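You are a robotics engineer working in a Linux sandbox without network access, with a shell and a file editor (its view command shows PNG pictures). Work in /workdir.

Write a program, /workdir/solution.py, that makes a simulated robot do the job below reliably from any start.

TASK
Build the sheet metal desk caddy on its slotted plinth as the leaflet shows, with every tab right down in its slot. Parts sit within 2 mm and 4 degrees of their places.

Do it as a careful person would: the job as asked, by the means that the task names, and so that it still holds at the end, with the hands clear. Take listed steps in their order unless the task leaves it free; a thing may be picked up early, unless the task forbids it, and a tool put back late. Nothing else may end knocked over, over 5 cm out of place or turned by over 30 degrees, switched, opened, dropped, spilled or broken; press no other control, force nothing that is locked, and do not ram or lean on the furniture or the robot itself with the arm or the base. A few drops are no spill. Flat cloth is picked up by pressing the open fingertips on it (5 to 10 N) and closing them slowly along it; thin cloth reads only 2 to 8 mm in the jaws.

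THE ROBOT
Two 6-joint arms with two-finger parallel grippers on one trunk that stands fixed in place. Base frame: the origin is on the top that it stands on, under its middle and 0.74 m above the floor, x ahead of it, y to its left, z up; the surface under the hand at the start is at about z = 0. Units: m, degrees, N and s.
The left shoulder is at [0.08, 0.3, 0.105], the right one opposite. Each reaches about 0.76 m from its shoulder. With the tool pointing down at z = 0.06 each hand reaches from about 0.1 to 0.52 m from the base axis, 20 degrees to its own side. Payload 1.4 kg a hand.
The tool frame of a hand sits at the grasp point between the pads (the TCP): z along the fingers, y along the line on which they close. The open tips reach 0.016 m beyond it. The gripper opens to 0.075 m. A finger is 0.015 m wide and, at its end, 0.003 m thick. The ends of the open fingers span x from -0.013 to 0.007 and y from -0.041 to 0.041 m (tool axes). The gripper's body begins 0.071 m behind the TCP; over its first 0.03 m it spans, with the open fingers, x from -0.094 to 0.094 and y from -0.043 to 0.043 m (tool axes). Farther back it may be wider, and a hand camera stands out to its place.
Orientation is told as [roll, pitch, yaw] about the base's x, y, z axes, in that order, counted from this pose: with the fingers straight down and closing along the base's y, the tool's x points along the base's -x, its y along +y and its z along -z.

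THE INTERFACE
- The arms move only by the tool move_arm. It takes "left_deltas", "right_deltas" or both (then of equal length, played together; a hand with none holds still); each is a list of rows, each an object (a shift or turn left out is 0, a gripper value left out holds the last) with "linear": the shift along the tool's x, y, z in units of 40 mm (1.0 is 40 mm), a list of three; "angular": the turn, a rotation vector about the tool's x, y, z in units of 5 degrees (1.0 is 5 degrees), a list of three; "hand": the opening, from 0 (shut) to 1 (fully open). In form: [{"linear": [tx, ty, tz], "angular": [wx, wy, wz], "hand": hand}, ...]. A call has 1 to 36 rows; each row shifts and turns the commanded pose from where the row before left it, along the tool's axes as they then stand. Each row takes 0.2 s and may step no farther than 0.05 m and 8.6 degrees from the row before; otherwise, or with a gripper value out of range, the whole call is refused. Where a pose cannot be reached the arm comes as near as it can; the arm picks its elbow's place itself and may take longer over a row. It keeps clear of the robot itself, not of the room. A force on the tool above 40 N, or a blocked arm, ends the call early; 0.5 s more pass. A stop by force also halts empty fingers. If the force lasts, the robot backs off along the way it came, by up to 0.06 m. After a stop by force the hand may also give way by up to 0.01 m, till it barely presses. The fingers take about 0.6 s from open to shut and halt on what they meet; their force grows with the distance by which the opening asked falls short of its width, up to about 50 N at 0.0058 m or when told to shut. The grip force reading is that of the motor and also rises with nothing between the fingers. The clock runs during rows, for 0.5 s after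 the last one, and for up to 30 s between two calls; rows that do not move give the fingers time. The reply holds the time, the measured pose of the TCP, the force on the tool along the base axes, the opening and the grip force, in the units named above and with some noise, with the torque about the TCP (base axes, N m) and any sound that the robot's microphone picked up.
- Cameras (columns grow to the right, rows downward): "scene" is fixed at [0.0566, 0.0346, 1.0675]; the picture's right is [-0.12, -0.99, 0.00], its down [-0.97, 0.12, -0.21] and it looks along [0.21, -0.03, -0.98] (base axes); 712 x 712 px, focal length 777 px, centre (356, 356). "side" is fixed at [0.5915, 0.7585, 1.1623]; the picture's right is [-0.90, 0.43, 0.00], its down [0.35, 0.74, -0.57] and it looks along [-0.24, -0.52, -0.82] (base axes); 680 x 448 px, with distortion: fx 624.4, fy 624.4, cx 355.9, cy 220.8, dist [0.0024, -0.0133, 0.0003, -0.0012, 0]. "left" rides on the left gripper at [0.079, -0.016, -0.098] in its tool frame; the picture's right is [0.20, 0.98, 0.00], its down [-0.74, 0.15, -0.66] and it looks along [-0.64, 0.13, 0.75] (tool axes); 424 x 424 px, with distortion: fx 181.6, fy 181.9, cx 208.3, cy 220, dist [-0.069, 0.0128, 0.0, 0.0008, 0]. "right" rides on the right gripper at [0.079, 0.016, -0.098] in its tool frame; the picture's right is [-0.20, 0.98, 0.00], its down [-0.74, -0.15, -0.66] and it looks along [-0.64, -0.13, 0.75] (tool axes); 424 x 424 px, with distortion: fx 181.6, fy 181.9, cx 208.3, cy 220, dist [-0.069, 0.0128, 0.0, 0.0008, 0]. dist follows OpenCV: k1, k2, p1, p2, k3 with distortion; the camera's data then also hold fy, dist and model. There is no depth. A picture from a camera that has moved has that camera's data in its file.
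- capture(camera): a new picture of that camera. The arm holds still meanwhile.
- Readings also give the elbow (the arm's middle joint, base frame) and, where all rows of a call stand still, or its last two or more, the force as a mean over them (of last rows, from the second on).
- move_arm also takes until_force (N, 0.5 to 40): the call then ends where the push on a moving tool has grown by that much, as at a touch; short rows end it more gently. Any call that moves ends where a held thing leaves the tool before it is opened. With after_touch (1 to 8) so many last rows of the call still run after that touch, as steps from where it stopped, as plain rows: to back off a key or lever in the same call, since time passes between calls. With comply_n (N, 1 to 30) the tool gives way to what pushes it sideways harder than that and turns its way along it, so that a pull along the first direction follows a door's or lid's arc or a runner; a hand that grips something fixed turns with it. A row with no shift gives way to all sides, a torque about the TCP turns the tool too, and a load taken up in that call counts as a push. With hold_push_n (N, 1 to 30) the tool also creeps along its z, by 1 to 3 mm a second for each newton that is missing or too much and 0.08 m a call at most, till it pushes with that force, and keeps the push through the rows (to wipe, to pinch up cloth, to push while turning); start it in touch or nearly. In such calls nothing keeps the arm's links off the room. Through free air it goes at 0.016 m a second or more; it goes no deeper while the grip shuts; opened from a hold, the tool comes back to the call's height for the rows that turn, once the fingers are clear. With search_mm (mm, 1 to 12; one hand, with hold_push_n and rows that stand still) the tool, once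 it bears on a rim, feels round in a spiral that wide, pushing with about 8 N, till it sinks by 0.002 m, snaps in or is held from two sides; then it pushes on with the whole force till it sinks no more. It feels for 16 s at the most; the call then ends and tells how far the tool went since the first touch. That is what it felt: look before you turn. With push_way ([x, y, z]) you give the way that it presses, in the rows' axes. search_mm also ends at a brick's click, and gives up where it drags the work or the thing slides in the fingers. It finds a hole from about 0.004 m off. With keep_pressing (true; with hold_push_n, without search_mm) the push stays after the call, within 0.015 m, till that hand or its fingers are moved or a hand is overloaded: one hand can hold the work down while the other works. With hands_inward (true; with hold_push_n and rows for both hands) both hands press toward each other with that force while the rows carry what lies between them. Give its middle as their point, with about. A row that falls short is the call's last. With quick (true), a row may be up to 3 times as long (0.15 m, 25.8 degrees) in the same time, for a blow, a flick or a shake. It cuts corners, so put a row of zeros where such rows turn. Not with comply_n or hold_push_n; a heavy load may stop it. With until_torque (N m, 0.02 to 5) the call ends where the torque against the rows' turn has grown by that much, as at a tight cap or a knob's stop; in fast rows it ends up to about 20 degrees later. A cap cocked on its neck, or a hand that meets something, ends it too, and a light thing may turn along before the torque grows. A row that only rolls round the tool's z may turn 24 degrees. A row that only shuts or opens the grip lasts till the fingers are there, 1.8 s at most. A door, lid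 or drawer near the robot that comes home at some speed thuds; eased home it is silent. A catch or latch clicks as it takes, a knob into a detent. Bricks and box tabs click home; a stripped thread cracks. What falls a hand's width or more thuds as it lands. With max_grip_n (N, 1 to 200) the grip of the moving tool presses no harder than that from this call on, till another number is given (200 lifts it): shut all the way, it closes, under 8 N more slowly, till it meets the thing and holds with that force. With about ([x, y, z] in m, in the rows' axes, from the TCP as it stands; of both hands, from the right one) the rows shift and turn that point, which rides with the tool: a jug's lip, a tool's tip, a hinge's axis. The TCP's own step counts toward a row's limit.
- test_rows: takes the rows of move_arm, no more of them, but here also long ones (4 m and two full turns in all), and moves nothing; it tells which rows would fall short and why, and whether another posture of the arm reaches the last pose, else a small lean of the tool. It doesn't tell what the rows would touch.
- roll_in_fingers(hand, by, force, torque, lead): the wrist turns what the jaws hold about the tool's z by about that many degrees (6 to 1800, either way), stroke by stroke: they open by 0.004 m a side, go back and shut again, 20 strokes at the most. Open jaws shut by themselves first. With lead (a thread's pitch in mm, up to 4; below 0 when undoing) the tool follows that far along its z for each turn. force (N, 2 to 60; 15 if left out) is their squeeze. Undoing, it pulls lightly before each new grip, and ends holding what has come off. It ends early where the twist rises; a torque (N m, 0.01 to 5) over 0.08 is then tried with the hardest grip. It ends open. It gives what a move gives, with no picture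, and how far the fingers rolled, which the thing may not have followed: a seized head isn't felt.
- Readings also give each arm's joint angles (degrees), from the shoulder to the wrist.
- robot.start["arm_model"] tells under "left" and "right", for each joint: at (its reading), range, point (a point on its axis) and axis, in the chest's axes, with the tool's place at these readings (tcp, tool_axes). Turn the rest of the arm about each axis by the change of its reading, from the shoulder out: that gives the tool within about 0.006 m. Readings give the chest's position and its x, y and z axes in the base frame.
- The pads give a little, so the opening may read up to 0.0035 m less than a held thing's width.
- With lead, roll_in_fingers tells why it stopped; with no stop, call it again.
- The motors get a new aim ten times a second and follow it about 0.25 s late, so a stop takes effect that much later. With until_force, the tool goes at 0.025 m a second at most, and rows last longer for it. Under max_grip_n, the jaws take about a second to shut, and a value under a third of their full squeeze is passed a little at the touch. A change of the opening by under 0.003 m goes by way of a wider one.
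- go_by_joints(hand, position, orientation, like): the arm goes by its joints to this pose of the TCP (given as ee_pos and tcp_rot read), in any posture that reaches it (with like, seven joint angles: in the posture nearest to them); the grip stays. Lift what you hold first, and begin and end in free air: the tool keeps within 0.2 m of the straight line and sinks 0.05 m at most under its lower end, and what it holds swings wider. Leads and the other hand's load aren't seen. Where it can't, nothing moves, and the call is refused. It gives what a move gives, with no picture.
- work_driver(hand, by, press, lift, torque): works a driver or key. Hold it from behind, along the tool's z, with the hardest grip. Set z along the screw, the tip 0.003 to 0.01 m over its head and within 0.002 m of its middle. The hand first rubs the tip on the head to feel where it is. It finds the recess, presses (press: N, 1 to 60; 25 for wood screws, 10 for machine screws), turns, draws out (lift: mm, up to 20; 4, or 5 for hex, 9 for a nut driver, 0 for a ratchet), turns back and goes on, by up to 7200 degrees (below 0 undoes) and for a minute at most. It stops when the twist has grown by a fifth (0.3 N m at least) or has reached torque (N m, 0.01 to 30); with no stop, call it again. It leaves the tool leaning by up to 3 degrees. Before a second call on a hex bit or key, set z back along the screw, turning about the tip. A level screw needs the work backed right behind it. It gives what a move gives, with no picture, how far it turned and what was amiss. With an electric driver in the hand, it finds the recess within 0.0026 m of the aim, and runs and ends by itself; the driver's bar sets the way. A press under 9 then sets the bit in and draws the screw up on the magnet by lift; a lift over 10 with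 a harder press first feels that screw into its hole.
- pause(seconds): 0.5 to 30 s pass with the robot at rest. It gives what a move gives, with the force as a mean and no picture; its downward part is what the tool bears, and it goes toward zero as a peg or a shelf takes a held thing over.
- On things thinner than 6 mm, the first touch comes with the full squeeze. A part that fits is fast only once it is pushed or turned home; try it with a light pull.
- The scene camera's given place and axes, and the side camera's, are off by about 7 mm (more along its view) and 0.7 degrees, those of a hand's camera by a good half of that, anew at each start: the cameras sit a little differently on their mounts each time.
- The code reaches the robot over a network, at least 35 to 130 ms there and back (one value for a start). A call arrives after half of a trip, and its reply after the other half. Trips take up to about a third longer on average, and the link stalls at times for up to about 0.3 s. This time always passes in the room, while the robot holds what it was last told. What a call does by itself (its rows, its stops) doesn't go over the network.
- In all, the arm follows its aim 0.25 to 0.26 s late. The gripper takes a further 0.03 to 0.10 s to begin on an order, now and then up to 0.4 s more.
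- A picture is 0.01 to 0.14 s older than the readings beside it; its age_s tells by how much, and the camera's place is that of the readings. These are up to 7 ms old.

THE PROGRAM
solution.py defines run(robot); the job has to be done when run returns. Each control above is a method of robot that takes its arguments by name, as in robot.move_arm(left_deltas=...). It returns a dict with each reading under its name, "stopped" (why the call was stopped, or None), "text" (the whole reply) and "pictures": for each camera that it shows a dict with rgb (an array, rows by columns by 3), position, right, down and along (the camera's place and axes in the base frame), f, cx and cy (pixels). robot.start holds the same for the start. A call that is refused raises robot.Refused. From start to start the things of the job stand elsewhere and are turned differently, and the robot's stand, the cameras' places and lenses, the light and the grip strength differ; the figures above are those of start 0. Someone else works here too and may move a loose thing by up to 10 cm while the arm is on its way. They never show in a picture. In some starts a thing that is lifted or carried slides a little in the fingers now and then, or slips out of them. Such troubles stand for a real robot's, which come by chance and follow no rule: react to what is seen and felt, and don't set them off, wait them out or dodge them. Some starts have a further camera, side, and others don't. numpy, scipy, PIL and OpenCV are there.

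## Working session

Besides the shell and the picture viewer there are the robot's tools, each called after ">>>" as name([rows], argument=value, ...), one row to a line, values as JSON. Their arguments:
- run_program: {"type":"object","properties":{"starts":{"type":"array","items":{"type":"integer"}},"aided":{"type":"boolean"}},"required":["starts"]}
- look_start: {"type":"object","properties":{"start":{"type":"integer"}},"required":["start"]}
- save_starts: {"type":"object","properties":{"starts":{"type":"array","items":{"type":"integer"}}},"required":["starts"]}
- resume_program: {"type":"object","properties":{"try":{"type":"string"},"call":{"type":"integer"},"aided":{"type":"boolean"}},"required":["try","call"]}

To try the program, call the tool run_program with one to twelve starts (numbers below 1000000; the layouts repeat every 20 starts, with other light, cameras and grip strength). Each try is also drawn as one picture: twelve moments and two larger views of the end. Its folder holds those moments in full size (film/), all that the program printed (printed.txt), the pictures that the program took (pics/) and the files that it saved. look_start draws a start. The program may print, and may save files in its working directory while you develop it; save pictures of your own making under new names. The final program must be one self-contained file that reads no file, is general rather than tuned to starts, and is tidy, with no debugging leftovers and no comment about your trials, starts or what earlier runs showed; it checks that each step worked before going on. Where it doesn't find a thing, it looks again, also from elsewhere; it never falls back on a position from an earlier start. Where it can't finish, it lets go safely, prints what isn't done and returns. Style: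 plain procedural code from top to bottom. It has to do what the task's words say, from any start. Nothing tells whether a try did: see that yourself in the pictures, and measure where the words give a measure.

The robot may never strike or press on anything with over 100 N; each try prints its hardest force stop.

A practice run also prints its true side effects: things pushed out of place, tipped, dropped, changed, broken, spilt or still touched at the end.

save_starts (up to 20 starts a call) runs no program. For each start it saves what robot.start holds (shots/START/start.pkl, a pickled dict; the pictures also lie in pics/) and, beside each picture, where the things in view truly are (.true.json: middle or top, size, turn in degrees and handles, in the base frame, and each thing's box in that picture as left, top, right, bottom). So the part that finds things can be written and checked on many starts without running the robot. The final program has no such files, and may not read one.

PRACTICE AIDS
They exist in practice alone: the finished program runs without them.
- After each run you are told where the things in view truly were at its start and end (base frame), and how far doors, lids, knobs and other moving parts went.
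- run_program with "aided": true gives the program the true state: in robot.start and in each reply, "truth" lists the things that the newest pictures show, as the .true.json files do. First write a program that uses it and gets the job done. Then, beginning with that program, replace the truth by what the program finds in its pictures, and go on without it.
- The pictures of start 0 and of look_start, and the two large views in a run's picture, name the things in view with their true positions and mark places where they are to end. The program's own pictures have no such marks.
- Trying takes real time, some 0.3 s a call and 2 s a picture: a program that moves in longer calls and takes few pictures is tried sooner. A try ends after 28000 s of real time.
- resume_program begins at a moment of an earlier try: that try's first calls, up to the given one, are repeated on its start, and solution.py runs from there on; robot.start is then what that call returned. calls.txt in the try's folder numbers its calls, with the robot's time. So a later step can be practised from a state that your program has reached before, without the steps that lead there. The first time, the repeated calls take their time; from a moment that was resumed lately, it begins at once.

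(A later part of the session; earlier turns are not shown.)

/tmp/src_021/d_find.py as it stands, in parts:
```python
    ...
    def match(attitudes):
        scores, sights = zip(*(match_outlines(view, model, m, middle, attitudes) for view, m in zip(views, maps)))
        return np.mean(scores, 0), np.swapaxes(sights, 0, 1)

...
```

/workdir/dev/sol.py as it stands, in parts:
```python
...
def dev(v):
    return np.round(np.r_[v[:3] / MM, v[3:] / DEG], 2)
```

View /workdir/runs/021_start18/film.png

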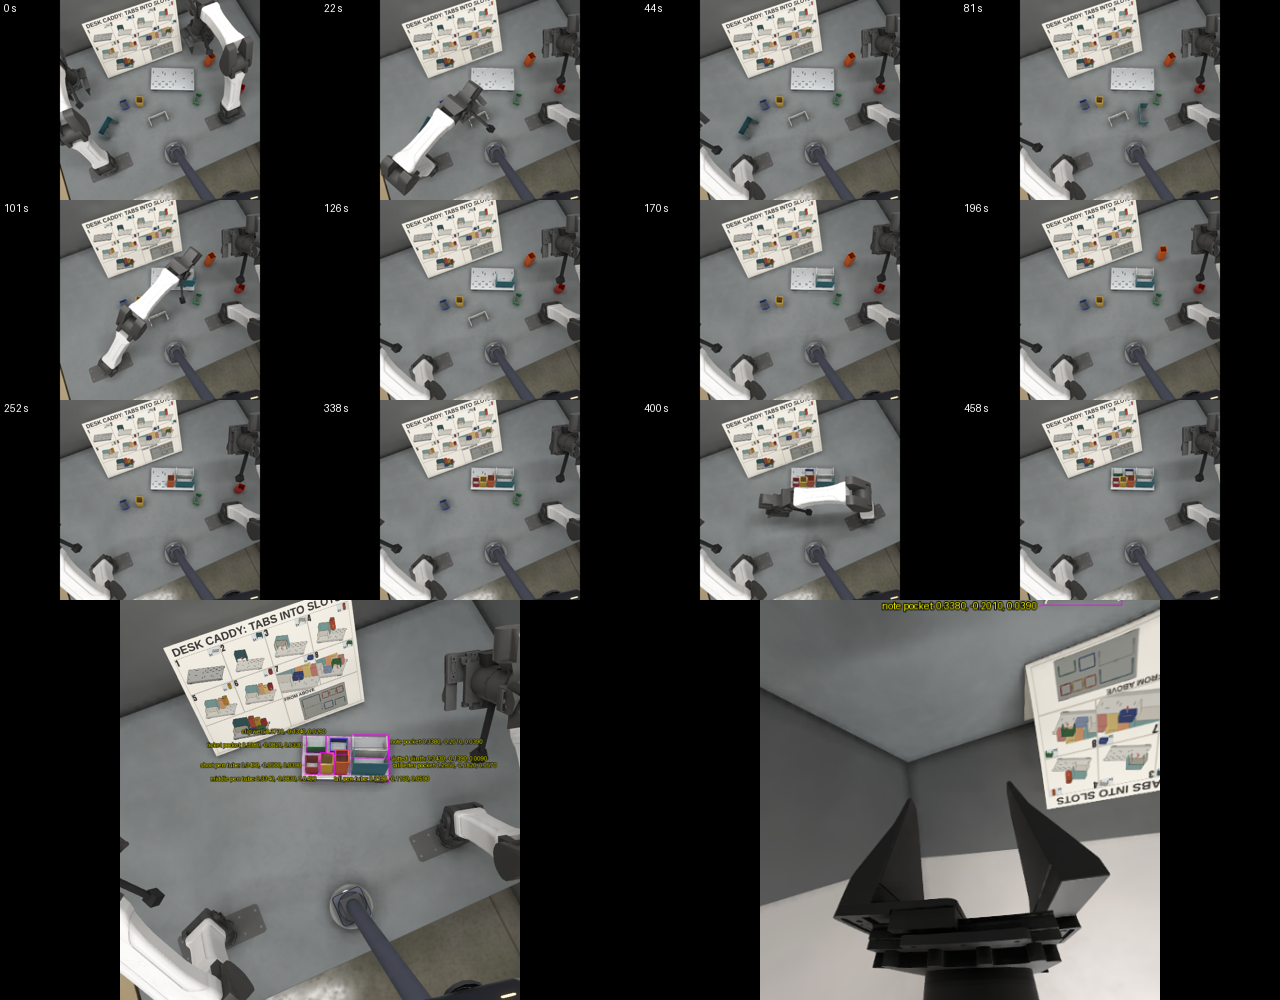

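```bash
cd /workdir && cat > dev/final.py <<'EOF'
import glob,re,ast,sys
src=''.join(open(f).read() for f in sorted(glob.glob('/workdir/src/*.py')) if 'z_dev' not in f)
src=''.join(l for l in src.splitlines(True) if 'print("DEV' not in l).rstrip()+'\n'
t=ast.parse(src)
assert 'dev(' not in src and 'DEV' not in src
# unused names
for f in [n for n in ast.walk(t) if isinstance(n,ast.FunctionDef)]:
    st={n.id for n in ast.walk(f) if isinstance(n,ast.Name) and isinstance(n.ctx,ast.Store)}|{a.arg for a in f.args.args}
    ld={n.id for n in ast.walk(f) if isinstance(n,ast.Name) and isinstance(n.ctx,ast.Load)}
    if st-ld-{'_'}: print('unused in',f.name,st-ld-{'_'})
ld={n.id for n in ast.walk(t) if isinstance(n,ast.Name) and isinstance(n.ctx,ast.Load)}
for n in t.body:
    names=[n.name] if isinstance(n,(ast.FunctionDef,ast.ClassDef)) else [x.id for x in getattr(n,'targets',[]) if isinstance(x,ast.Name)] if isinstance(n,ast.Assign) else [a.asname or a.name for a in n.names] if isinstance(n,(ast.Import,ast.ImportFrom)) else []
    for k in names:
        if k not in ld and k!='run': print('unused top',k)
open(sys.argv[1] if len(sys.argv)>1 else '/tmp/final.py','w').write(src)
print(len(src.splitlines()),'lines; longest',max(map(len,src.splitlines())))
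EOF
cat > dev/truth.py <<'EOF'
# stdin: start  px py yaw  then 7 x (x y z yaw), all in mm / degrees
import sys,numpy as np
P=[(-58,26.5,57,360),(-58,-21.5,39,360),(12,31,59,90),(48,31,49,90),(84,31,39,90),(18,-25,26,180),(75,-26.5,33,360)]
for l in sys.stdin:
    v=[float(x) for x in l.split()]
    if not v: continue
    s,px,py,a=v[:4];r=np.array(v[4:]).reshape(7,4);e=[]
    for (x,y,z,p),(X,Y,Z,A) in zip(P,r):
        w=(complex(X-px,Y-py))*np.exp(-1j*np.radians(a))-complex(x,y)
        e.append((abs(w),abs(Z-z),abs((A-a+p/2)%p-p/2)))
    e=np.array(e).max(0);print('start %d: worst %.1f mm level, %.0f mm height, %.0f deg'%(s,*e),'OK' if e[0]<2 and e[1]<1 and e[2]<4 else 'CHECK')
EOF
python dev/final.py
python dev/truth.py <<'EOF'
17 246 -135 95 225 -195 57 95 273 -191 39 95 214 -126 59 95 211 -90 49 -85 208 -54 39 -175 269 -115 26 95 266 -58 33 96
18 343 -139 66 295 -182 57 66 338 -201 39 66 319 -116 59 -24 334 -83 49 156 349 -50 39 155 373 -134 26 65 398 -82 33 66
19 336 87 -119 387 125 57 -119 345 148 39 -119 357 62 59 61 341 30 49 -29 323 -2 39 61 306 83 26 61 277 34 33 -119
20 247 19 -28 208 69 57 -28 186 27 39 -28 272 41 59 -118 304 24 49 152 336 8 39 62 252 -11 26 -28 302 -39 33 -28
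21 388 -57 80 352 -109 57 80 399 -118 39 79 360 -39 59 -11 366 -4 49 -10 373 31 39 80 416 -43 26 79 428 13 33 80
22 284 -51 40 222 -68 57 40 253 -105 39 40 273 -19 59 -49 301 4 49 -140 328 27 39 -140 313 -59 26 -140 358 -23 33 40
33 350 -157 -89 376 -98 57 -89 328 -99 39 -89 381 -168 59 -179 382 -204 49 -180 383 -240 39 -179 326 -175 26 -89 325 -232 33 -88
34 211 -128 90 185 -186 57 90 233 -186 39 90 181 -116 59 -90 180 -80 49 0 181 -44 39 180 236 -110 26 -91 238 -53 33 90
EOF
f(){ awk -F'[][]' -v a=$2 -v b=$3 '$2>=a && $2<=b' runs/$1/dev.txt | grep -v "DEV   fit\|DEV   bear\|DEV   up\|DEV   choice\|DEV hover\|DEV travel\|DEV gap" | cut -c1-170; }; f 021_start18 110 135; grep "plan\|====\|stage" runs/021_start33/dev.txt | cut -c1-150
```

```text
unused in tap_in {'misses'}
2012 lines; longest 132
start 17: worst 0.5 mm level, 0 mm height, 1 deg OK
start 18: worst 1.3 mm level, 0 mm height, 1 deg OK
start 19: worst 1.2 mm level, 0 mm height, 0 deg OK
start 20: worst 1.4 mm level, 0 mm height, 0 deg OK
start 21: worst 1.1 mm level, 0 mm height, 1 deg OK
start 22: worst 1.0 mm level, 0 mm height, 1 deg OK
start 33: worst 0.8 mm level, 0 mm height, 1 deg OK
start 34: worst 1.0 mm level, 0 mm height, 1 deg OK
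[110] DEV note tall pen tube right old 1.00 0.96 [ 0.3421 -0.3466  0.0074]
[110] DEV pick [ 0.46 -1.37 -0.59 -1.47  0.3   1.13]
[112] DEV down [ 1.55 -0.38  0.06 -0.02 -0.08 -0.29]
[114] DEV lifted 0.0317
[115] DEV fresh 0.58 0.85 140 None
[115] DEV held 0.58 0.85 140 [ 1.13 -0.16 -0.98 -0.78  0.56  0.04]
[115] DEV stage 5 3 1.3391299
[115] DEV plan tall pen tube right 0.032 [-1.67  0.15 82.3  -0.78 -7.93 -0.01] True [ 0.308 -0.113  0.018] 1.3 t 187.9
[116] DEV stopped stopped in row 11 (right hand): the held thing left the tool; the commanded pose is now the measured one
[117] DEV slipped at [ 0.4103 -0.2964  0.1314] 192.6
[118] The tall pen tube: it slipped out of the fingers.
[120] DEV note tall pen tube scene new False False
[120] DEV note middle pen tube scene old 0.99 0.98 [0.2827 0.0613 0.0068]
[120] DEV note short pen tube scene old 0.99 0.98 [ 0.1498 -0.4206  0.0069]
[120] DEV note clip well scene old 0.99 0.99 [0.3053 0.1365 0.008 ]
[120] DEV note ticket pocket scene old 0.98 1.00 [ 0.1853 -0.2047  0.0069]
[120] DEV inspect tall pen tube [ 0.401 -0.337  0.025]
[122] DEV note tall pen tube right new False False
[124] DEV note tall pen tube right new False False
[124] DEV lying [ 0.3911 -0.3233  0.0458] 0.99
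[124] DEV lies [ 0.3916 -0.3233  0.008 ] [0. 0. 1.] [[ 0.3916 -0.3233  0.049 ]]
[125] DEV stage 5 13 1.326951848136054
[125] DEV plan tall pen tube right 0.032 [  0.91   0.    84.94  11.77   0.   179.61] True [ 0.308 -0.113  0.018] 1.3 t 221.7
[127] DEV note tall pen tube right old 0.99 0.99 [ 0.3884 -0.3234  0.0075]
[127] DEV pick [ 3.    1.12 -0.49  1.27 -0.07  0.12]
[129] DEV note tall pen tube right old 0.99 0.98 [ 0.3882 -0.3241  0.0079]
[129] DEV pick [ 2.97  1.84 -0.09  1.78 -0.01  0.04]
[131] DEV down [1.11 1.46 0.14 0.05 0.04 0.01]
[133] DEV lifted 0.0314
[134] DEV fresh 0.57 0.87 161 None
[134] DEV held 0.57 0.87 161 [ 0.02 -0.01  0.02  0.7   0.06  0.44]
[134] DEV stage 5 3 1.458314
[134] DEV plan tall pen tube right 0.032 [   2.16   -0.01   83.86  -11.93   -1.04 -179.11] True [ 0.308 -0.113  0.018] 1.5 t 234.5
[26] ==== BUILD tall letter pocket cpu 7
[39] DEV stage 2 2 1.5901061272614507
[39] DEV plan tall letter pocket right 0.002 [ 23.31  19.5   79.94  11.77   0.   179.61] True [ 0.372 -0.102  0.018] 1.6 t 145.9
[48] DEV stage 2 1 0.4270419
[48] DEV plan tall letter pocket right 0.002 [  24.99   19.24   79.24  -11.98   -0.11 -179.39] True [ 0.372 -0.102  0.018] 0.4 t 159.4
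[80] ==== BUILD note pocket cpu 72
[108] DEV stage 2 1 1.434818265437415
[108] DEV plan note pocket right 0.002 [ 23.31  19.5   44.94  11.77   0.   179.61] True [ 0.321 -0.099  0.018] 1.4 t 401.5
[117] DEV stage 2 1 0.56115776
[117] DEV plan note pocket right 0.002 [ 23.63  19.29  43.46  11.91   0.12 179.6 ] True [ 0.321 -0.099  0.018] 0.6 t 412.2
[151] ==== BUILD tall pen tube cpu 225
[153] DEV stage 5 10 0.7921526432037354
[153] DEV plan tall pen tube right 0.032 [  0.     2.68  84.47 -17.65  17.65  88.74] True [ 0.371 -0.171  0.018] 0.8 t 459.1
[162] DEV stage 5 1 0.3063955
[162] DEV plan tall pen tube right 0.032 [ -0.26   1.07  85.   -16.12  16.15  89.04] True [ 0.371 -0.171  0.018] 0.3 t 481.0
[190] ==== BUILD middle pen tube cpu 237
[192] DEV stage 5 9 1.5671704676416187
[192] DEV plan middle pen tube right 0.032 [ -4.26   0.    63.55   0.   -37.5    0.  ] True [ 0.373 -0.205  0.018] 1.6 t 519.3
[205] DEV stage 5 2 1.0979542
[205] DEV plan middle pen tube right 0.032 [ -0.65   0.41  61.96  -0.5  -37.68  -0.38] True [ 0.373 -0.205  0.018] 1.1 t 540.5
[251] ==== BUILD short pen tube cpu 252
[253] DEV stage 5 10 0.5723578400082059
[253] DEV plan short pen tube right 0.032 [  -1.81    0.     44.76   23.49   -0.   -178.46] True [ 0.372 -0.244  0.018] 0.6 t 602.4
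[262] DEV stage 5 2 0.4394025
[262] DEV plan short pen tube right 0.032 [  -0.83   -0.42   44.38   23.78    0.33 -178.22] True [ 0.372 -0.244  0.018] 0.4 t 619.1
[285] ==== BUILD clip well cpu 259
[287] DEV stage 3 7 inf
[287] DEV stage 195 15 4.942921161651611
[287] DEV plan clip well left 0.044 [ 0.  0. 22.  0. -0. 90.] False [0.23  0.105 0.008] 4.9 t 648.2
[297] DEV stage 3 0 inf
[297] DEV stage 195 19 4.893941
[297] DEV plan clip well left 0.044 [ 0.13 -0.16 19.31  0.38 -0.18 90.12] False [0.23  0.105 0.008] 4.9 t 665.2
[309] DEV stage 3 19 1.7024730395668766
[309] DEV plan clip well right 0.002 [   9.73   17.     21.94   11.77   -0.   -179.61] True [ 0.319 -0.176  0.018] 1.7 t 693.9
[318] DEV stage 3 2 0.5753506
[318] DEV plan clip well right 0.002 [  9.85  16.68  24.72 -12.17   0.19 179.54] True [ 0.319 -0.176  0.018] 0.6 t 710.6
[332] ==== BUILD ticket pocket cpu 281
[334] DEV stage 2 1 1.8848653697967528
[334] DEV plan ticket pocket right 0.002 [  2.68  14.5   32.47  35.12   0.   176.54] True [ 0.315 -0.232  0.018] 1.9 t 735.4
[341] DEV stage 2 1 0.9999438
[341] DEV plan ticket pocket right 0.002 [   0.31   14.17   31.29  -35.08    0.13 -176.32] True [ 0.315 -0.232  0.018] 1.0 t 746.2
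```

```bash
cd /workdir && cat > dev/f.sh <<'EOF'
f(){ awk -F'[][]' -v a=$2 -v b=$3 '$2>=a && $2<=b' runs/$1/dev.txt | grep -v "DEV   fit\|DEV   bear\|DEV   up\|DEV   choice\|DEV hover\|DEV travel\|DEV gap\|DEV stage" | cut -c1-170; }
export OMP_NUM_THREADS=1 OPENBLAS_NUM_THREADS=1
EOF
. dev/f.sh; f 021_start33 26 108 | grep -v "sight\|held\|asm\|miss" | cut -c1-120; echo; f 021_start21 170 250 | grep "sight\|miss\|plan\|The\|seated" | cut -c1-150
```

```text
[26] DEV assembly [(221, 0.97)]
[26] ==== BUILD tall letter pocket cpu 7
[27] DEV note tall letter pocket scene new 0.99 0.99 [0.3463 0.036  0.0059]
[27] DEV note note pocket scene new False False
[27] DEV note tall pen tube scene new False False
[27] DEV note middle pen tube scene new 0.99 1.00 [0.2556 0.1499 0.0083]
[27] DEV note short pen tube scene new 0.96 0.99 [ 0.4164 -0.4749  0.0083]
[27] DEV note clip well scene new 0.99 0.99 [0.4771 0.2491 0.0076]
[27] DEV note ticket pocket scene new 0.98 0.98 [ 0.3127 -0.5401  0.0078]
[27] DEV inspect note pocket [-0.075  0.191  0.025]
[29] DEV note note pocket left new False False
[32] DEV note note pocket left new False False
[32] DEV lying [-0.1521  0.2829 -0.1674] 0.89
[36] DEV note note pocket right new False False
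[36] DEV lying [-0.0907  0.1933  0.0653] 0.88
[36] DEV lies [-0.1098  0.2017  0.0674] [-0.02  1.   -0.07] [[-0.0889  0.2012  0.0659]]
[36] DEV inspect tall pen tube [ 0.203 -0.23   0.025]
[38] DEV note tall pen tube right new 1.00 0.98 [ 0.1866 -0.2433  0.0069]
[39] DEV plan tall letter pocket right 0.002 [ 23.31  19.5   79.94  11.77   0.   179.61] True [ 0.372 -0.102  0.018] 1.6
[41] DEV note tall letter pocket right old 0.96 0.89 [0.3401 0.0388 0.007 ]
[41] DEV note middle pen tube right new None None
[41] DEV pick [ 6.31 -0.54 -1.03 -0.48  0.27  0.17]
[43] DEV note tall letter pocket right old 0.96 0.87 [0.3398 0.0387 0.0069]
[43] DEV note middle pen tube right new None None
[43] DEV pick [ 6.54 -0.35 -1.06 -0.53  0.3   0.27]
[45] DEV down [ 1.66  0.51 -1.14 -0.01 -0.22 -0.26]
[47] DEV lifted 0.0013
[48] DEV fresh 0.89 1.00 209 None
[48] DEV plan tall letter pocket right 0.002 [  24.99   19.24   79.24  -11.98   -0.11 -179.39] True [ 0.372 -0.102  0.01
[80] DEV check tall letter pocket 0.92 248 across 0.5 along 1.3 angle 0.4 [-1.05  0.32 -0.84  0.35  0.19 -0.19]
[80] ==== BUILD note pocket cpu 72
[82] DEV note note pocket scene new None None
[82] DEV note tall pen tube scene old 0.90 0.84 [ 0.1868 -0.2432  0.0082]
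[82] DEV note middle pen tube scene old 0.99 1.00 [0.2556 0.15   0.0082]
[82] DEV note short pen tube scene old 0.99 0.99 [ 0.4166 -0.4752  0.0076]
[82] DEV note clip well scene old 0.99 0.99 [0.4771 0.2491 0.0076]
[82] DEV note ticket pocket scene old 0.99 0.99 [ 0.3128 -0.5402  0.0076]
[82] DEV inspect note pocket [-0.075  0.191  0.025]
[84] DEV note note pocket left new False False
[87] DEV note note pocket left new False False
[87] DEV lying [-0.1541  0.2856 -0.1738] 0.89
[91] DEV note note pocket right new False False
[91] DEV lying [-0.1052  0.1355  0.1136] 0.88
[94] DEV note note pocket left new False False
[94] DEV lying [-0.1082  0.2025  0.0884] 0.71
[96] DEV note note pocket left new False False
[97] DEV note note pocket scene new False False
[97] DEV note tall pen tube scene old 0.90 0.80 [ 0.1867 -0.2431  0.0082]
[97] DEV note middle pen tube scene old 1.00 1.00 [0.2557 0.1499 0.0082]
[97] DEV note short pen tube scene old 0.99 0.99 [ 0.4164 -0.4749  0.0081]
[97] DEV note clip well scene old 0.99 0.99 [0.4771 0.2491 0.0077]
[97] DEV note ticket pocket scene old 0.99 0.98 [ 0.3127 -0.5401  0.0079]
[97] DEV inspect note pocket [ 0.023 -0.179  0.025]
[100] DEV note note pocket right new False False
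[102] DEV note note pocket right new False False
[102] DEV lying [-0.1109 -0.2027 -0.0069] 0.88
[105] DEV note note pocket left new False False
[105] DEV lying [ 0.0094 -0.1948  0.1134] 0.57
[107] DEV note note pocket left new 0.91 0.91 [ 0.3482 -0.3885  0.0087]
[108] DEV plan note pocket right 0.002 [ 23.31  19.5   44.94  11.77   0.   179.61] True [ 0.321 -0.099  0.018] 1.4 t 401

[172] DEV sight [-0.3  -0.43  7.83  0.31 -0.45  0.37] tips [-0.23 -0.39  7.83] F [ 1.3 -1.   5.2]
[172] DEV miss [-0.26 -0.18] step [ 0.33 -0.15] lift 15.7
[177] DEV sight [-0.29 -0.5   7.82  0.04 -0.21  0.11] tips [-0.26 -0.49  7.82] F [ 1.3 -0.3  5.2]
[177] DEV miss [-0.27 -0.43] step [0.33 0.02] lift 15.7
[182] DEV sight [-0.27  0.37  8.01 -0.13 -0.19  0.37] tips [-0.24  0.35  8.01] F [-0.7  1.2  5. ]
[182] DEV miss [-0.23  0.29] step [ 0.3  -0.62] lift 15.3
[187] DEV sight [ 0.09 -0.67  8.39  0.13  0.05 -0.14] tips [ 0.08 -0.65  8.39] F [-0.7  0.1  5.4]
[187] DEV miss [ 0.08 -0.65] step [0.22 0.18] lift 15.8
[192] DEV sight [ 1.37  0.26  8.58 -0.11  0.93 -0.46] tips [1.24 0.24 8.59] F [ 1.4 -1.   4.2]
[192] DEV miss [1.24 0.24] step [-0.59 -0.45] lift 14.3
[196] DEV sight [ 1.72 -1.02  7.32 -0.22  0.24 -0.2 ] tips [ 1.69 -1.05  7.32] F [ 2.9 -0.4  2.9]
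[196] DEV miss [ 1.69 -1.05] step [-1.04  0.32] lift 13.3
[201] DEV sight [-0.44 -0.66  7.94  0.11 -0.21  0.25] tips [-0.41 -0.65  7.94] F [ 1.  -0.6  3.5]
[201] DEV miss [-0.41 -0.64] step [0.57 0.17] lift 13.5
[206] DEV sight [-0.9   0.09  8.66  0.03 -0.39  0.11] tips [-0.84  0.09  8.67] F [ 3.  -0.5  5.5]
[206] DEV miss [-0.84  0.09] step [ 0.87 -0.34] lift 15.9
[211] DEV sight [ 0.2  -0.24  8.32 -0.05 -0.65  0.52] tips [ 0.29 -0.25  8.32] F [ 0.9 -0.6  4.8]
[211] DEV miss [ 0.29 -0.25] step [ 0.08 -0.53] lift 15.0
[216] DEV sight [ 0.18 -0.48  7.69  0.1  -0.34  0.18] tips [ 0.23 -0.47  7.69] F [ 1.7 -0.2  4.2]
[216] DEV miss [ 0.23 -0.47] step [-0.02 -0.51] lift 14.6
[219] The short pen tube: its tabs didn't find their slots.
[219] DEV plan short pen tube left 0.032 [ -0.36   6.76  43.2  -17.1  -16.93 -88.97] False [0.215 0.    0.008] 3.9 t 318.7
[230] DEV plan short pen tube left 0.032 [  -1.81    0.     44.76   23.49   -0.   -178.46] True [0.376 0.048 0.018] 0.8 t 338.6
[239] DEV plan short pen tube left 0.032 [ -2.03  -0.08  44.56 -23.35  -0.97 178.17] True [0.376 0.048 0.018] 0.6 t 355.9
[242] DEV sight [-16.36  -0.11  26.51  -0.04   0.05  -0.43] tips [-16.36  -0.12  26.51] F [-3.8  2.6 -2. ]
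[247] DEV sight [ 0.67  0.44  7.54  0.    0.11 -0.11] tips [0.65 0.44 7.54] F [1.8 0.3 4.6]
[247] DEV miss [0.77 0.47] step [-0.82 -0.47] lift 15.2
```

```bash
cd /workdir && . dev/f.sh; cat dev/t29.py dev/t31.py dev/replay.py; cd dev && python t29.py 1.4 1 None 021s33:27
```

```text
# pictures from several runs: run:call ...
from replay import *
S=float(sys.argv[1]);cols=int(sys.argv[2]);box=eval(sys.argv[3]);ims=[];Ls={}
for a in sys.argv[4:]:
    run,c=a.split(':');c=int(c);run=run.replace('s','_start')
    if run not in Ls: Ls[run]=load(run)
    im=rgb_of(Ls[run],c)[...,::-1]
    if box: im=im[box[1]:box[3],box[0]:box[2]]
    im=cv2.resize((255*(im/255)**.75).astype(np.uint8),None,fx=S,fy=S,interpolation=cv2.INTER_CUBIC);cv2.putText(im,a,(5,20),0,.6,(0,0,255),2);ims.append(im)
sheet(ims,cols)
# offline: scene views at each BUILD: find from scratch, confirm, find_assembly; check pictures
from replay import *
import glob,re,time,os
def jobs(run): return sorted(int(re.findall(r'job_(\d+)',f)[0]) for f in glob.glob(f'/workdir/runs/{run}/job_*.pkl'))
def fix(job,L):
    job.setdefault('floor',0.0);job['upset']=set()
    for h in HANDS: job[h].setdefault('lens',make_view(L[0][2]['pictures'][h]))
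    return job
def cap(f,*a):
    o=io.StringIO()
    with contextlib.redirect_stdout(o): r=f(*a)
    return r,o.getvalue()
if __name__=='__main__':
  for run in sys.argv[1:]:
    run=run.replace('s','_start');L=load(run);J=jobs(run)
    for n in J:
        job=fix(job_at(run,n),L)
        c=next(i for i in range(n+1,len(L)) if L[i][0]=='capture' and L[i][1]['camera']=='scene')
        goto(job,L,c);view=look(job,'scene');old=dict(job['pose']);txt=''
        t0=time.time();names=loose_parts(job)
        s1,o1=cap(note_parts,job,view,[m for m in names if m in old]);t1=time.time()
        txt+=' lost:'+','.join(m[:6] for m in names if m in old and m not in job['pose'])+' unconf:'+','.join(m[:6] for m in names if m in old and m not in s1)
        job['pose']={k:v for k,v in old.items() if k not in names}
        s2,o2=cap(note_parts,job,view,names);t2=time.time()
        txt+=' notfound:'+','.join(m[:6] for m in names if m not in s2)
        txt+=' d:'+' '.join('%.0f/%.0f'%(norm((job['pose'][m]-old[m])[:3,3])/MM,abs(wrap(yaw_of(job['pose'][m])-yaw_of(old[m]),2*np.pi/MODEL[m]['turns']))/DEG) for m in names if m in s2 and m in old)
        sc=[x.split()[-5:-3] for x in o2.splitlines() if x.startswith('DEV note')]
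        sc=re.findall(r'new (\d\.\d\d) (\d\.\d\d)',o2)
        txt+=' min %s %s'%(min([a for a,b in sc],default=''),min([b for a,b in sc],default=''))
        f,o=cap(find_assembly,job,view)
        txt+=' asm '+('None' if not f else '%d %.2f d%.0f'%(f['count'],f['share'],norm((view['pose']@f['pose']-old[PLINTH])[:2,3])/MM))
        print(run,n,txt,'t %.1f %.1f %.1f'%(t1-t0,t2-t1,time.time()-t2),flush=True)
# replays a logged run offline through the current code as long as calls match in kind
from viz import *
import sol,io,contextlib,copy
class Done(Exception): pass
class Fake:
    def __init__(s,L,i): s.L=L;s.i=i;s.start=L[0][2]
    def capture(s,camera): return s.L[s.i][2]
def load(run): return pickle.load(open(f'/workdir/runs/{run}/log.pkl','rb'))
def job_at(run,n): return pickle.load(open(f'/workdir/runs/{run}/job_{n}.pkl','rb'))
def goto(job,L,c):
    job['robot']=Fake(L,c)
    j=c
    while 'left_ee_pos' not in L[j][2]: j-=1
    take_readings(job,L[j][2])
def quiet(f,*a):
    with contextlib.redirect_stdout(io.StringIO()): return f(*a)
def rgb_of(L,c): return L[c][2]['pictures'][L[c][1]['camera']]['rgb']
def hold(job,name,hand,idx,fine=False):
    g=grasps_of(name,fine);job['held']=dict(name=name,hand=hand,grasp=g['poses'][idx],width=g['widths'][idx]);job['pose'].pop(name,None)
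```

View /workdir/v/a.png

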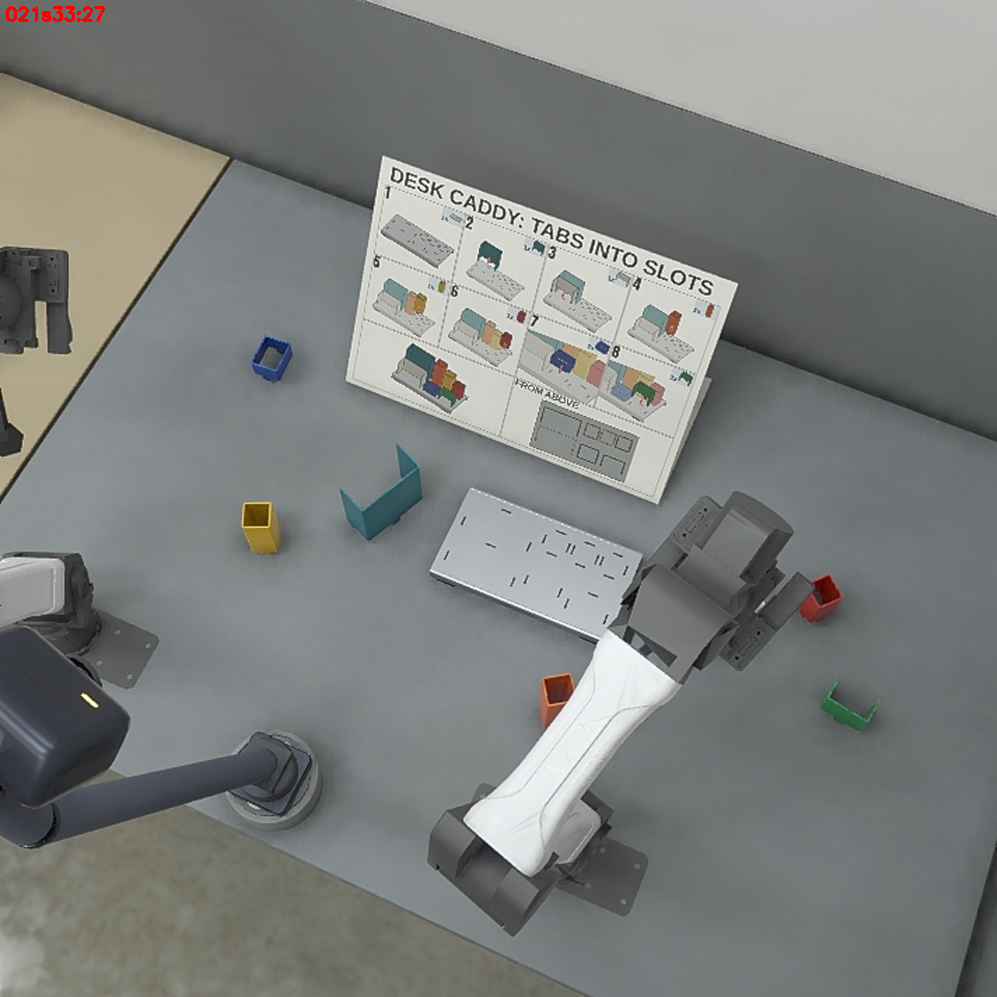

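```bash
cd /workdir && . dev/f.sh; f 020_start13 268 380 | grep "note note\|The\|plan\|pick\|lies\|inspect\|lying\|down\|lifted" | cut -c1-150 | head -70; echo; f 020_start14 100 340 | grep "note note\|The\|plan\|lies\|inspect\|lying\|INJ\|====\|Stop" | cut -c1-150 | head -70
```

```text
[269] DEV note note pocket left new False False
[271] DEV note note pocket left new False False
[271] DEV lying [0.3908 0.327  0.014 ] 0.95
[271] DEV lies [0.3977 0.3085 0.0207] [ 0.   -1.    0.01] [[0.3896 0.3279 0.0209]]
[272] DEV plan note pocket left 0.002 [-42.   -17.09  29.95  35.18  35.18 -84.92] True [ 0.326 -0.102  0.018] 3.4 t 464.3
[274] DEV note note pocket left new None None
[275] The note pocket: it doesn't show where it was.
[276] DEV note note pocket scene new False False
[276] DEV inspect note pocket [0.393 0.313 0.025]
[278] DEV note note pocket left new False False
[280] DEV note note pocket left new False False
[280] DEV lying [0.3901 0.327  0.0144] 0.96
[280] DEV lies [0.3975 0.3085 0.0207] [ 0.01 -1.    0.01] [[0.3893 0.3278 0.0209]]
[281] DEV plan note pocket left 0.002 [-42.   -17.69  42.26  40.97  40.97 -83.07] True [ 0.326 -0.102  0.018] 7.9 t 517.5
[283] DEV note note pocket left old 0.99 0.61 [0.3911 0.3114 0.0168]
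[283] DEV pick [-4.8   3.96  5.12  0.39 -0.22 -0.63]
[283] The note pocket: it doesn't stand as it did.
[285] DEV note note pocket scene new 0.99 0.98 [0.4044 0.3031 0.0121]
[285] DEV plan note pocket left 0.002 [-42.   -17.69  42.26  40.97  40.97 -83.07] True [ 0.326 -0.102  0.018] 7.9 t 529.9
[287] DEV note note pocket left new None None
[288] The note pocket: it doesn't show where it was.
[289] DEV note note pocket scene new False False
[289] DEV inspect note pocket [0.392 0.313 0.025]
[291] DEV note note pocket left new False False
[293] DEV note note pocket left new False False
[293] DEV lying [0.3901 0.3265 0.0154] 0.96
[293] DEV lies [0.3975 0.3084 0.0207] [ 0.01 -1.    0.01] [[0.3893 0.3277 0.0209]]
[294] DEV plan note pocket left 0.002 [-42.   -17.09  29.95  35.18  35.18 -84.92] True [ 0.326 -0.102  0.018] 12.7 t 584.6
[296] DEV note note pocket left new None None
[297] The note pocket: it doesn't show where it was.
[298] DEV note note pocket scene new False False
[298] DEV inspect note pocket [0.393 0.313 0.025]
[300] DEV note note pocket left new False False
[302] DEV note note pocket left new False False
[302] DEV lying [0.3904 0.3281 0.0135] 0.96
[302] DEV lies [0.3975 0.3088 0.0208] [ 0.01 -1.    0.01] [[0.3893 0.3282 0.021 ]]
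[303] DEV plan note pocket left 0.002 [-42.   -19.14  38.    69.28  69.28 -69.28] False [0.402 0.429 0.02 ] 9.2 t 638.2
[305] DEV note note pocket left old 0.99 0.89 [0.3925 0.3084 0.0157]
[305] DEV pick [-4.78  5.09  1.46 -0.25  0.11  0.27]
[307] DEV note note pocket left old 0.99 0.79 [0.3919 0.3083 0.0165]
[307] DEV pick [-5.34  4.24  1.58  0.52  0.28  0.49]
[309] DEV down [-1.33  0.35  0.3   0.08 -0.14  0.19]
[311] DEV lifted 0.0012
[312] DEV plan note pocket left 0.002 [-42.27 -18.64  37.43  69.55  69.61 -68.79] False [0.402 0.429 0.02 ] 6.8 t 654.1
[324] DEV note note pocket scene new False False
[324] DEV inspect note pocket [0.384 0.396 0.025]
[326] DEV note note pocket left new False False
[328] DEV note note pocket left new False False
[328] DEV lying [0.3866 0.4124 0.0273] 0.99
[328] DEV lies [0.4072 0.4228 0.021 ] [ 0.01 -1.    0.01] [[0.3879 0.4147 0.0213]]
[329] DEV plan note pocket left 0.002 [ 42.   -16.4   43.55  29.36  29.36 -86.48] True [ 0.326 -0.102  0.018] 2.6 t 713.6
[331] DEV note note pocket left old 0.98 0.81 [0.3977 0.4329 0.0195]
[331] DEV pick [12.96  1.75  4.8  -0.93 -0.6  -1.46]
[331] The note pocket: it doesn't stand as it did.
[333] DEV note note pocket scene new 0.91 0.61 [0.3887 0.3941 0.0058]
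[333] DEV plan note pocket left 0.002 [ -2.68  19.5   44.47   0.   -22.5    0.  ] True [ 0.326 -0.102  0.018] 2.1 t 720.1
[335] DEV note note pocket left new None None
[336] The note pocket: it doesn't show where it was.
[337] DEV note note pocket scene new False False
[337] DEV inspect note pocket [0.384 0.396 0.025]
[339] DEV note note pocket left new False False
[341] DEV note note pocket left new False False
[341] DEV lying [0.3865 0.4131 0.0262] 0.99
[341] DEV lies [0.4078 0.4234 0.0207] [ 0.01 -1.    0.01] [[0.3884 0.4153 0.021 ]]
[342] DEV plan note pocket left 0.002 [ 42.   -16.4   43.55  29.36  29.36 -86.48] True [ 0.326 -0.102  0.018] 2.6 t 770.8
[344] DEV note note pocket left old 0.97 0.84 [0.3982 0.4327 0.0194]
[344] DEV pick [12.24  1.48  5.24 -0.88 -0.24 -1.8 ]
[344] The note pocket: it doesn't stand as it did.
[346] DEV note note pocket scene new 0.91 0.61 [0.3887 0.3942 0.0057]
[346] DEV plan note pocket left 0.002 [ 42.   -13.05  44.94   5.89   5.89 -89.86] True [ 0.326 -0.102  0.018] 2.5 t 777.2

[101] DEV note note pocket left new False False
[101] DEV lying [0.0569 0.3518 0.1474] 0.70
[103] DEV note note pocket left new False False
[103] DEV lying [0.0804 0.3218 0.1384] 0.56
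[105] DEV note note pocket left new False False
[105] DEV lying [0.0805 0.3291 0.1512] 0.55
[105] DEV inspect note pocket [0.604 0.388 0.025]
[107] DEV note note pocket left new False False
[109] DEV note note pocket left new False False
[109] DEV lying [0.6411 0.5285 0.0437] 0.88
[111] DEV note note pocket left new False False
[111] DEV lying [0.8141 0.4563 0.0237] 0.82
[113] DEV note note pocket left new False False
[113] DEV lying [0.4994 0.3567 0.1806] 0.86
[114] DEV note note pocket scene new 0.85 0.60 [ 0.2531 -0.3036  0.0086]
[115] DEV plan note pocket right 0.002 [ 42.    -6.44  45.    -0.    -0.   -90.  ] True [ 0.236 -0.188  0.018] 1.2 t 547.1
[117] DEV note note pocket right new None None
[118] The note pocket: it doesn't show where it was.
[119] DEV note note pocket scene new 0.85 0.61 [ 0.2531 -0.3035  0.0087]
[119] DEV plan note pocket right 0.002 [ -2.68  19.5   44.47   0.   -22.5    0.  ] True [ 0.236 -0.188  0.018] 1.3 t 554.3
[121] DEV note note pocket right new None None
[122] The note pocket: it doesn't show where it was.
[123] DEV note note pocket scene new False False
[123] DEV inspect note pocket [0.652 0.281 0.025]
[125] DEV note note pocket left new False False
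[127] DEV note note pocket left new False False
[127] DEV lying [0.5451 0.2455 0.2106] 0.88
[129] DEV note note pocket left new False False
[129] DEV lying [0.5367 0.2402 0.2027] 0.88
[131] DEV note note pocket left new False False
[131] DEV lying [0.5241 0.2388 0.2058] 0.89
[131] DEV inspect note pocket [0.694 0.201 0.025]
[133] DEV note note pocket left new False False
[135] DEV note note pocket left new False False
[135] DEV lying [0.64   0.1286 0.0816] 0.89
[137] DEV note note pocket left new False False
[137] DEV lying [0.6426 0.1289 0.0756] 0.89
[139] DEV note note pocket left new False False
[139] DEV lying [0.6079 0.1303 0.1158] 0.89
[141] DEV note note pocket left new False False
[141] DEV inspect note pocket [-0.001  0.419  0.025]
[143] DEV note note pocket left new False False
[145] DEV note note pocket left new False False
[145] DEV lying [0.0583 0.372  0.1511] 0.61
[147] DEV note note pocket left new False False
[147] DEV lying [0.0805 0.3682 0.1913] 0.59
[149] DEV note note pocket left new False False
[149] DEV lying [0.0721 0.3391 0.1641] 0.57
[149] DEV inspect note pocket [0.603 0.38  0.025]
[151] DEV note note pocket left new False False
[153] DEV note note pocket left new False False
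[153] DEV lying [0.5673 0.3724 0.1318] 0.80
[155] DEV note note pocket left new False False
[155] DEV lying [0.6612 0.4267 0.0731] 0.84
[157] DEV note note pocket left new False False
[157] DEV lying [0.5482 0.4426 0.13  ] 0.86
[158] DEV note note pocket scene new False False
[158] DEV inspect note pocket [0.286 0.487 0.025]
[160] DEV note note pocket left new False False
[162] DEV note note pocket left new False False
[162] DEV lying [0.253 0.405 0.205] 0.83
[164] DEV note note pocket left new False False
[164] DEV lying [0.2292 0.3783 0.2209] 0.84
[166] DEV note note pocket left new False False
[166] DEV lying [0.2455 0.3821 0.2253] 0.81
[166] DEV inspect note pocket [ 0.254 -0.306  0.025]
[169] DEV note note pocket right new False False
[171] DEV note note pocket right new False False
[171] DEV lying [ 0.2629 -0.3108  0.0181] 0.99
[171] DEV lies [ 0.2827 -0.3193  0.0211] [-0.01 -1.   -0.01] [[ 0.2636 -0.3106  0.021 ]]
```

```bash
cd /workdir && . dev/f.sh; grep "^\[\(274\|283\|285\|287\|333\|335\)\]" runs/020_start13/dev.txt | cut -c1-140 | grep -v "tube\|well\|ticket\|(32\|(44\|(50"; cd dev && python t29.py 1.1 3 "(0,0,424,424)" 020s13:274 020s13:283 020s13:287 020s13:305 020s13:331 020s13:335
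```

```text
[274] DEV   fit (86, 41, 50) 0.98 0.58
[274] DEV   fit (86, 41, 50) 0.83 0.10
[274] DEV note note pocket left new None None
[283] DEV   fit (86, 41, 50) 0.99 0.61
[283] DEV note note pocket left old 0.99 0.61 [0.3911 0.3114 0.0168]
[283] DEV pick [-4.8   3.96  5.12  0.39 -0.22 -0.63]
[283] The note pocket: it doesn't stand as it did.
[285] DEV   fit (86, 41, 50) 0.99 0.98
[285] DEV   fit (86, 41, 50) 0.87 0.58
[285] DEV note note pocket scene new 0.99 0.98 [0.4044 0.3031 0.0121]
[285] DEV stage 2 3 7.936067889561398
[285] DEV stage 354 0 7.936067889561398
[285] DEV plan note pocket left 0.002 [-42.   -17.69  42.26  40.97  40.97 -83.07] True [ 0.326 -0.102  0.018] 7.9 t 529.9
[285] DEV gap 8.0 8.0
[287] DEV   fit (86, 41, 50) 0.95 0.59
[287] DEV   fit (86, 41, 50) 0.76 0.06
[287] DEV note note pocket left new None None
[333] DEV   fit (86, 41, 50) 0.99 0.97
[333] DEV   fit (86, 41, 50) 0.91 0.61
[333] DEV note note pocket scene new 0.91 0.61 [0.3887 0.3941 0.0058]
[333] DEV stage 2 1 2.108772578239441
[333] DEV plan note pocket left 0.002 [ -2.68  19.5   44.47   0.   -22.5    0.  ] True [ 0.326 -0.102  0.018] 2.1 t 720.1
[333] DEV gap 8.0 8.0
[335] DEV   fit (86, 41, 50) 0.85 0.29
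[335] DEV   fit (86, 41, 50) 0.92 0.35
[335] DEV note note pocket left new None None
```

View /workdir/v/a.png

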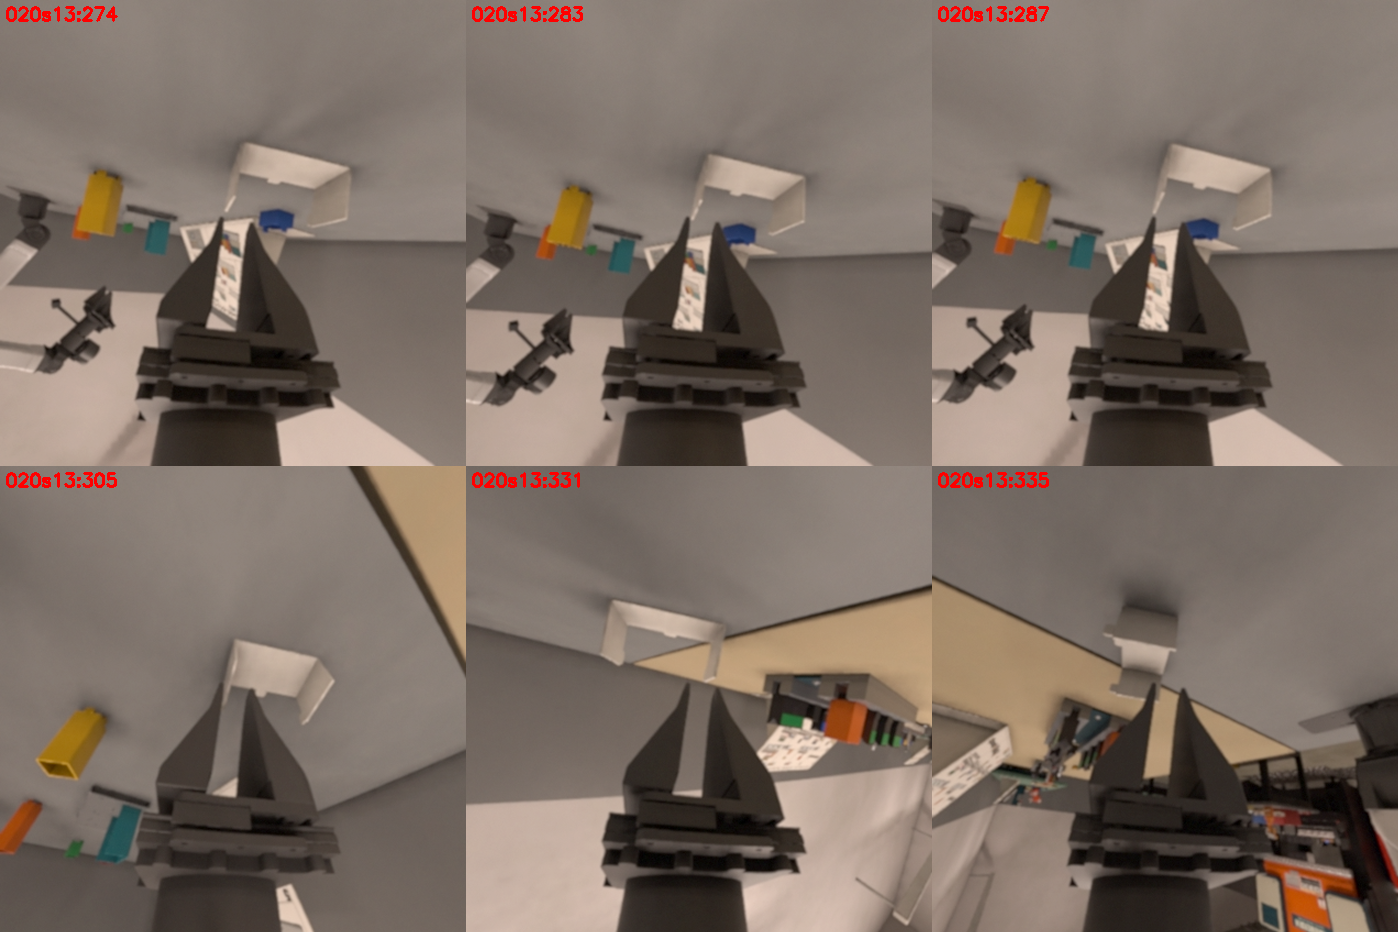

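```bash
cd /workdir && . dev/f.sh; python - <<'EOF'
import glob,re,collections,numpy as np
R=collections.defaultdict(list)
for f in glob.glob('runs/019*/dev.txt')+glob.glob('runs/021*/dev.txt')+glob.glob('runs/020*/dev.txt'):
    for l in open(f):
        m=re.match(r'\[(\d+)\] DEV note (.*) (scene|left|right) (old|new) (\d\.\d\d) (\d\.\d\d)',l)
        if m: R[(m[2]=='note pocket',m[3]=='scene',m[4])].append((float(m[5])+.4*float(m[6]),m[5],m[6],f[5:8]+'s'+f.split('start')[1][:-8]+':'+m[1],m[2][:6]))
for k,v in sorted(R.items()):
    v.sort();print('cream' if k[0] else 'colour','scene' if k[1] else 'hand',k[2],len(v),[' '.join(x[1:]) for x in v if x[0]<1.22][:9])
EOF
f 020_start13 60 240 | grep "The\|plan\|asm\|seated" | cut -c1-130 | awk 'NR<14 || /The|plan/'; cat dev/seefit.py
```

```text
colour hand new 11 ['0.84 0.67 020s14:206 middle', '0.96 0.62 020s13:274 clip w']
colour hand old 290 ['0.91 0.65 021s21:87 short ', '0.83 0.90 019s9:71 short ']
colour scene new 93 ['0.89 0.80 020s13:23 tall p']
colour scene old 461 ['0.84 0.72 020s15:118 clip w', '0.84 0.73 020s15:240 clip w', '0.84 0.73 020s15:68 clip w', '0.84 0.74 020s15:89 clip w', '0.84 0.75 020s15:264 clip w', '0.84 0.76 020s15:178 clip w', '0.84 0.77 020s15:80 clip w', '0.89 0.82 021s33:153 tall p']
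cream hand new 3 []
cream hand old 47 []
cream scene new 22 ['0.85 0.60 020s14:114 note p', '0.85 0.61 020s14:119 note p', '0.91 0.61 020s13:333 note p', '0.91 0.61 020s13:346 note p', '0.91 0.61 020s13:376 note p', '0.91 0.62 020s13:363 note p']
cream scene old 23 []
[62] DEV plan note pocket right 0.002 [  25.3    19.57   44.2   -12.02   -0.08 -179.17] True [ 0.325 -0.099  0.018] 0.7 t 98.7
[65] The note pocket: it slipped out of the fingers.
[72] DEV plan note pocket left 0.002 [-42.   -18.2   41.5   46.72 -46.72  80.93] True [ 0.325 -0.099  0.018] 3.3 t 149.9
[79] DEV plan note pocket left 0.002 [-41.41 -19.39  41.59  46.04 -46.65  81.11] True [ 0.325 -0.099  0.018] 0.6 t 163.6
[81] DEV asm 0.40 0.60 133 [ 0.34  4.05  1.24 -0.1   0.11  0.37]
[87] DEV asm 0.45 0.57 131 [-2.85 -1.59  0.38 -0.22  0.62  0.27]
[97] DEV asm 0.43 0.58 123 [ 0.06 -4.32  0.4  -0.01  0.53 -0.65]
[106] DEV asm 0.46 0.60 124 [-1.28 -0.57  0.77  0.04  0.55  0.08]
[115] DEV asm 0.45 0.56 118 [-1.43 -5.05  0.42  0.05  0.54 -0.19]
[124] DEV asm 0.45 0.61 127 [-1.29 -2.98  0.1  -0.1   0.61  0.22]
[132] DEV asm 0.47 0.60 124 [-0.84  0.29  0.28 -0.03  0.55 -0.06]
[141] DEV asm 0.46 0.58 118 [-0.51 -0.86  0.32 -0.04  0.55 -0.08]
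[150] DEV asm 0.47 0.63 127 [-0.79 -3.8   0.23  0.02  0.52 -0.02]
[190] The note pocket: its tabs didn't find their slots.
[190] DEV plan note pocket left 0.002 [-41.38 -19.83  41.31  46.01 -46.5   81.44] True [ 0.333 -0.101  0.018] 5.4 t 268.8
[210] The note pocket: the plinth doesn't show where it was.
[213] DEV plan note pocket left 0.002 [-41.76 -20.57  41.08  46.49 -47.38  80.98] True [ 0.326 -0.102  0.018] 10.3 t 298.9
[234] The note pocket: the plinth doesn't show where it was.
[237] The note pocket: it slipped out of the fingers.
# usage: seefit.py run jobcall call... : replays sight() on logged pictures
from viz import *
import sol,io,contextlib
def load(run):
    return pickle.load(open(f'/workdir/runs/{run}/log.pkl','rb'))
def crop(run,calls,S=2,cols=3,box=None):
    L=load(run);ims=[]
    for c in calls:
        n,k,o=L[c];p=o['pictures'][k['camera']];im=p['rgb'][...,::-1]
        if box: im=im[box[1]:box[3],box[0]:box[2]]
        im=cv2.resize((255*(im/255)**.75).astype(np.uint8),None,fx=S,fy=S,interpolation=cv2.INTER_CUBIC);cv2.putText(im,str(c),(5,20),0,.7,(0,0,255),2);ims.append(im)
    sheet(ims,cols)
if __name__=='__main__':
    crop(sys.argv[1],[int(x) for x in sys.argv[4:]],float(sys.argv[2]),int(sys.argv[3]))
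```

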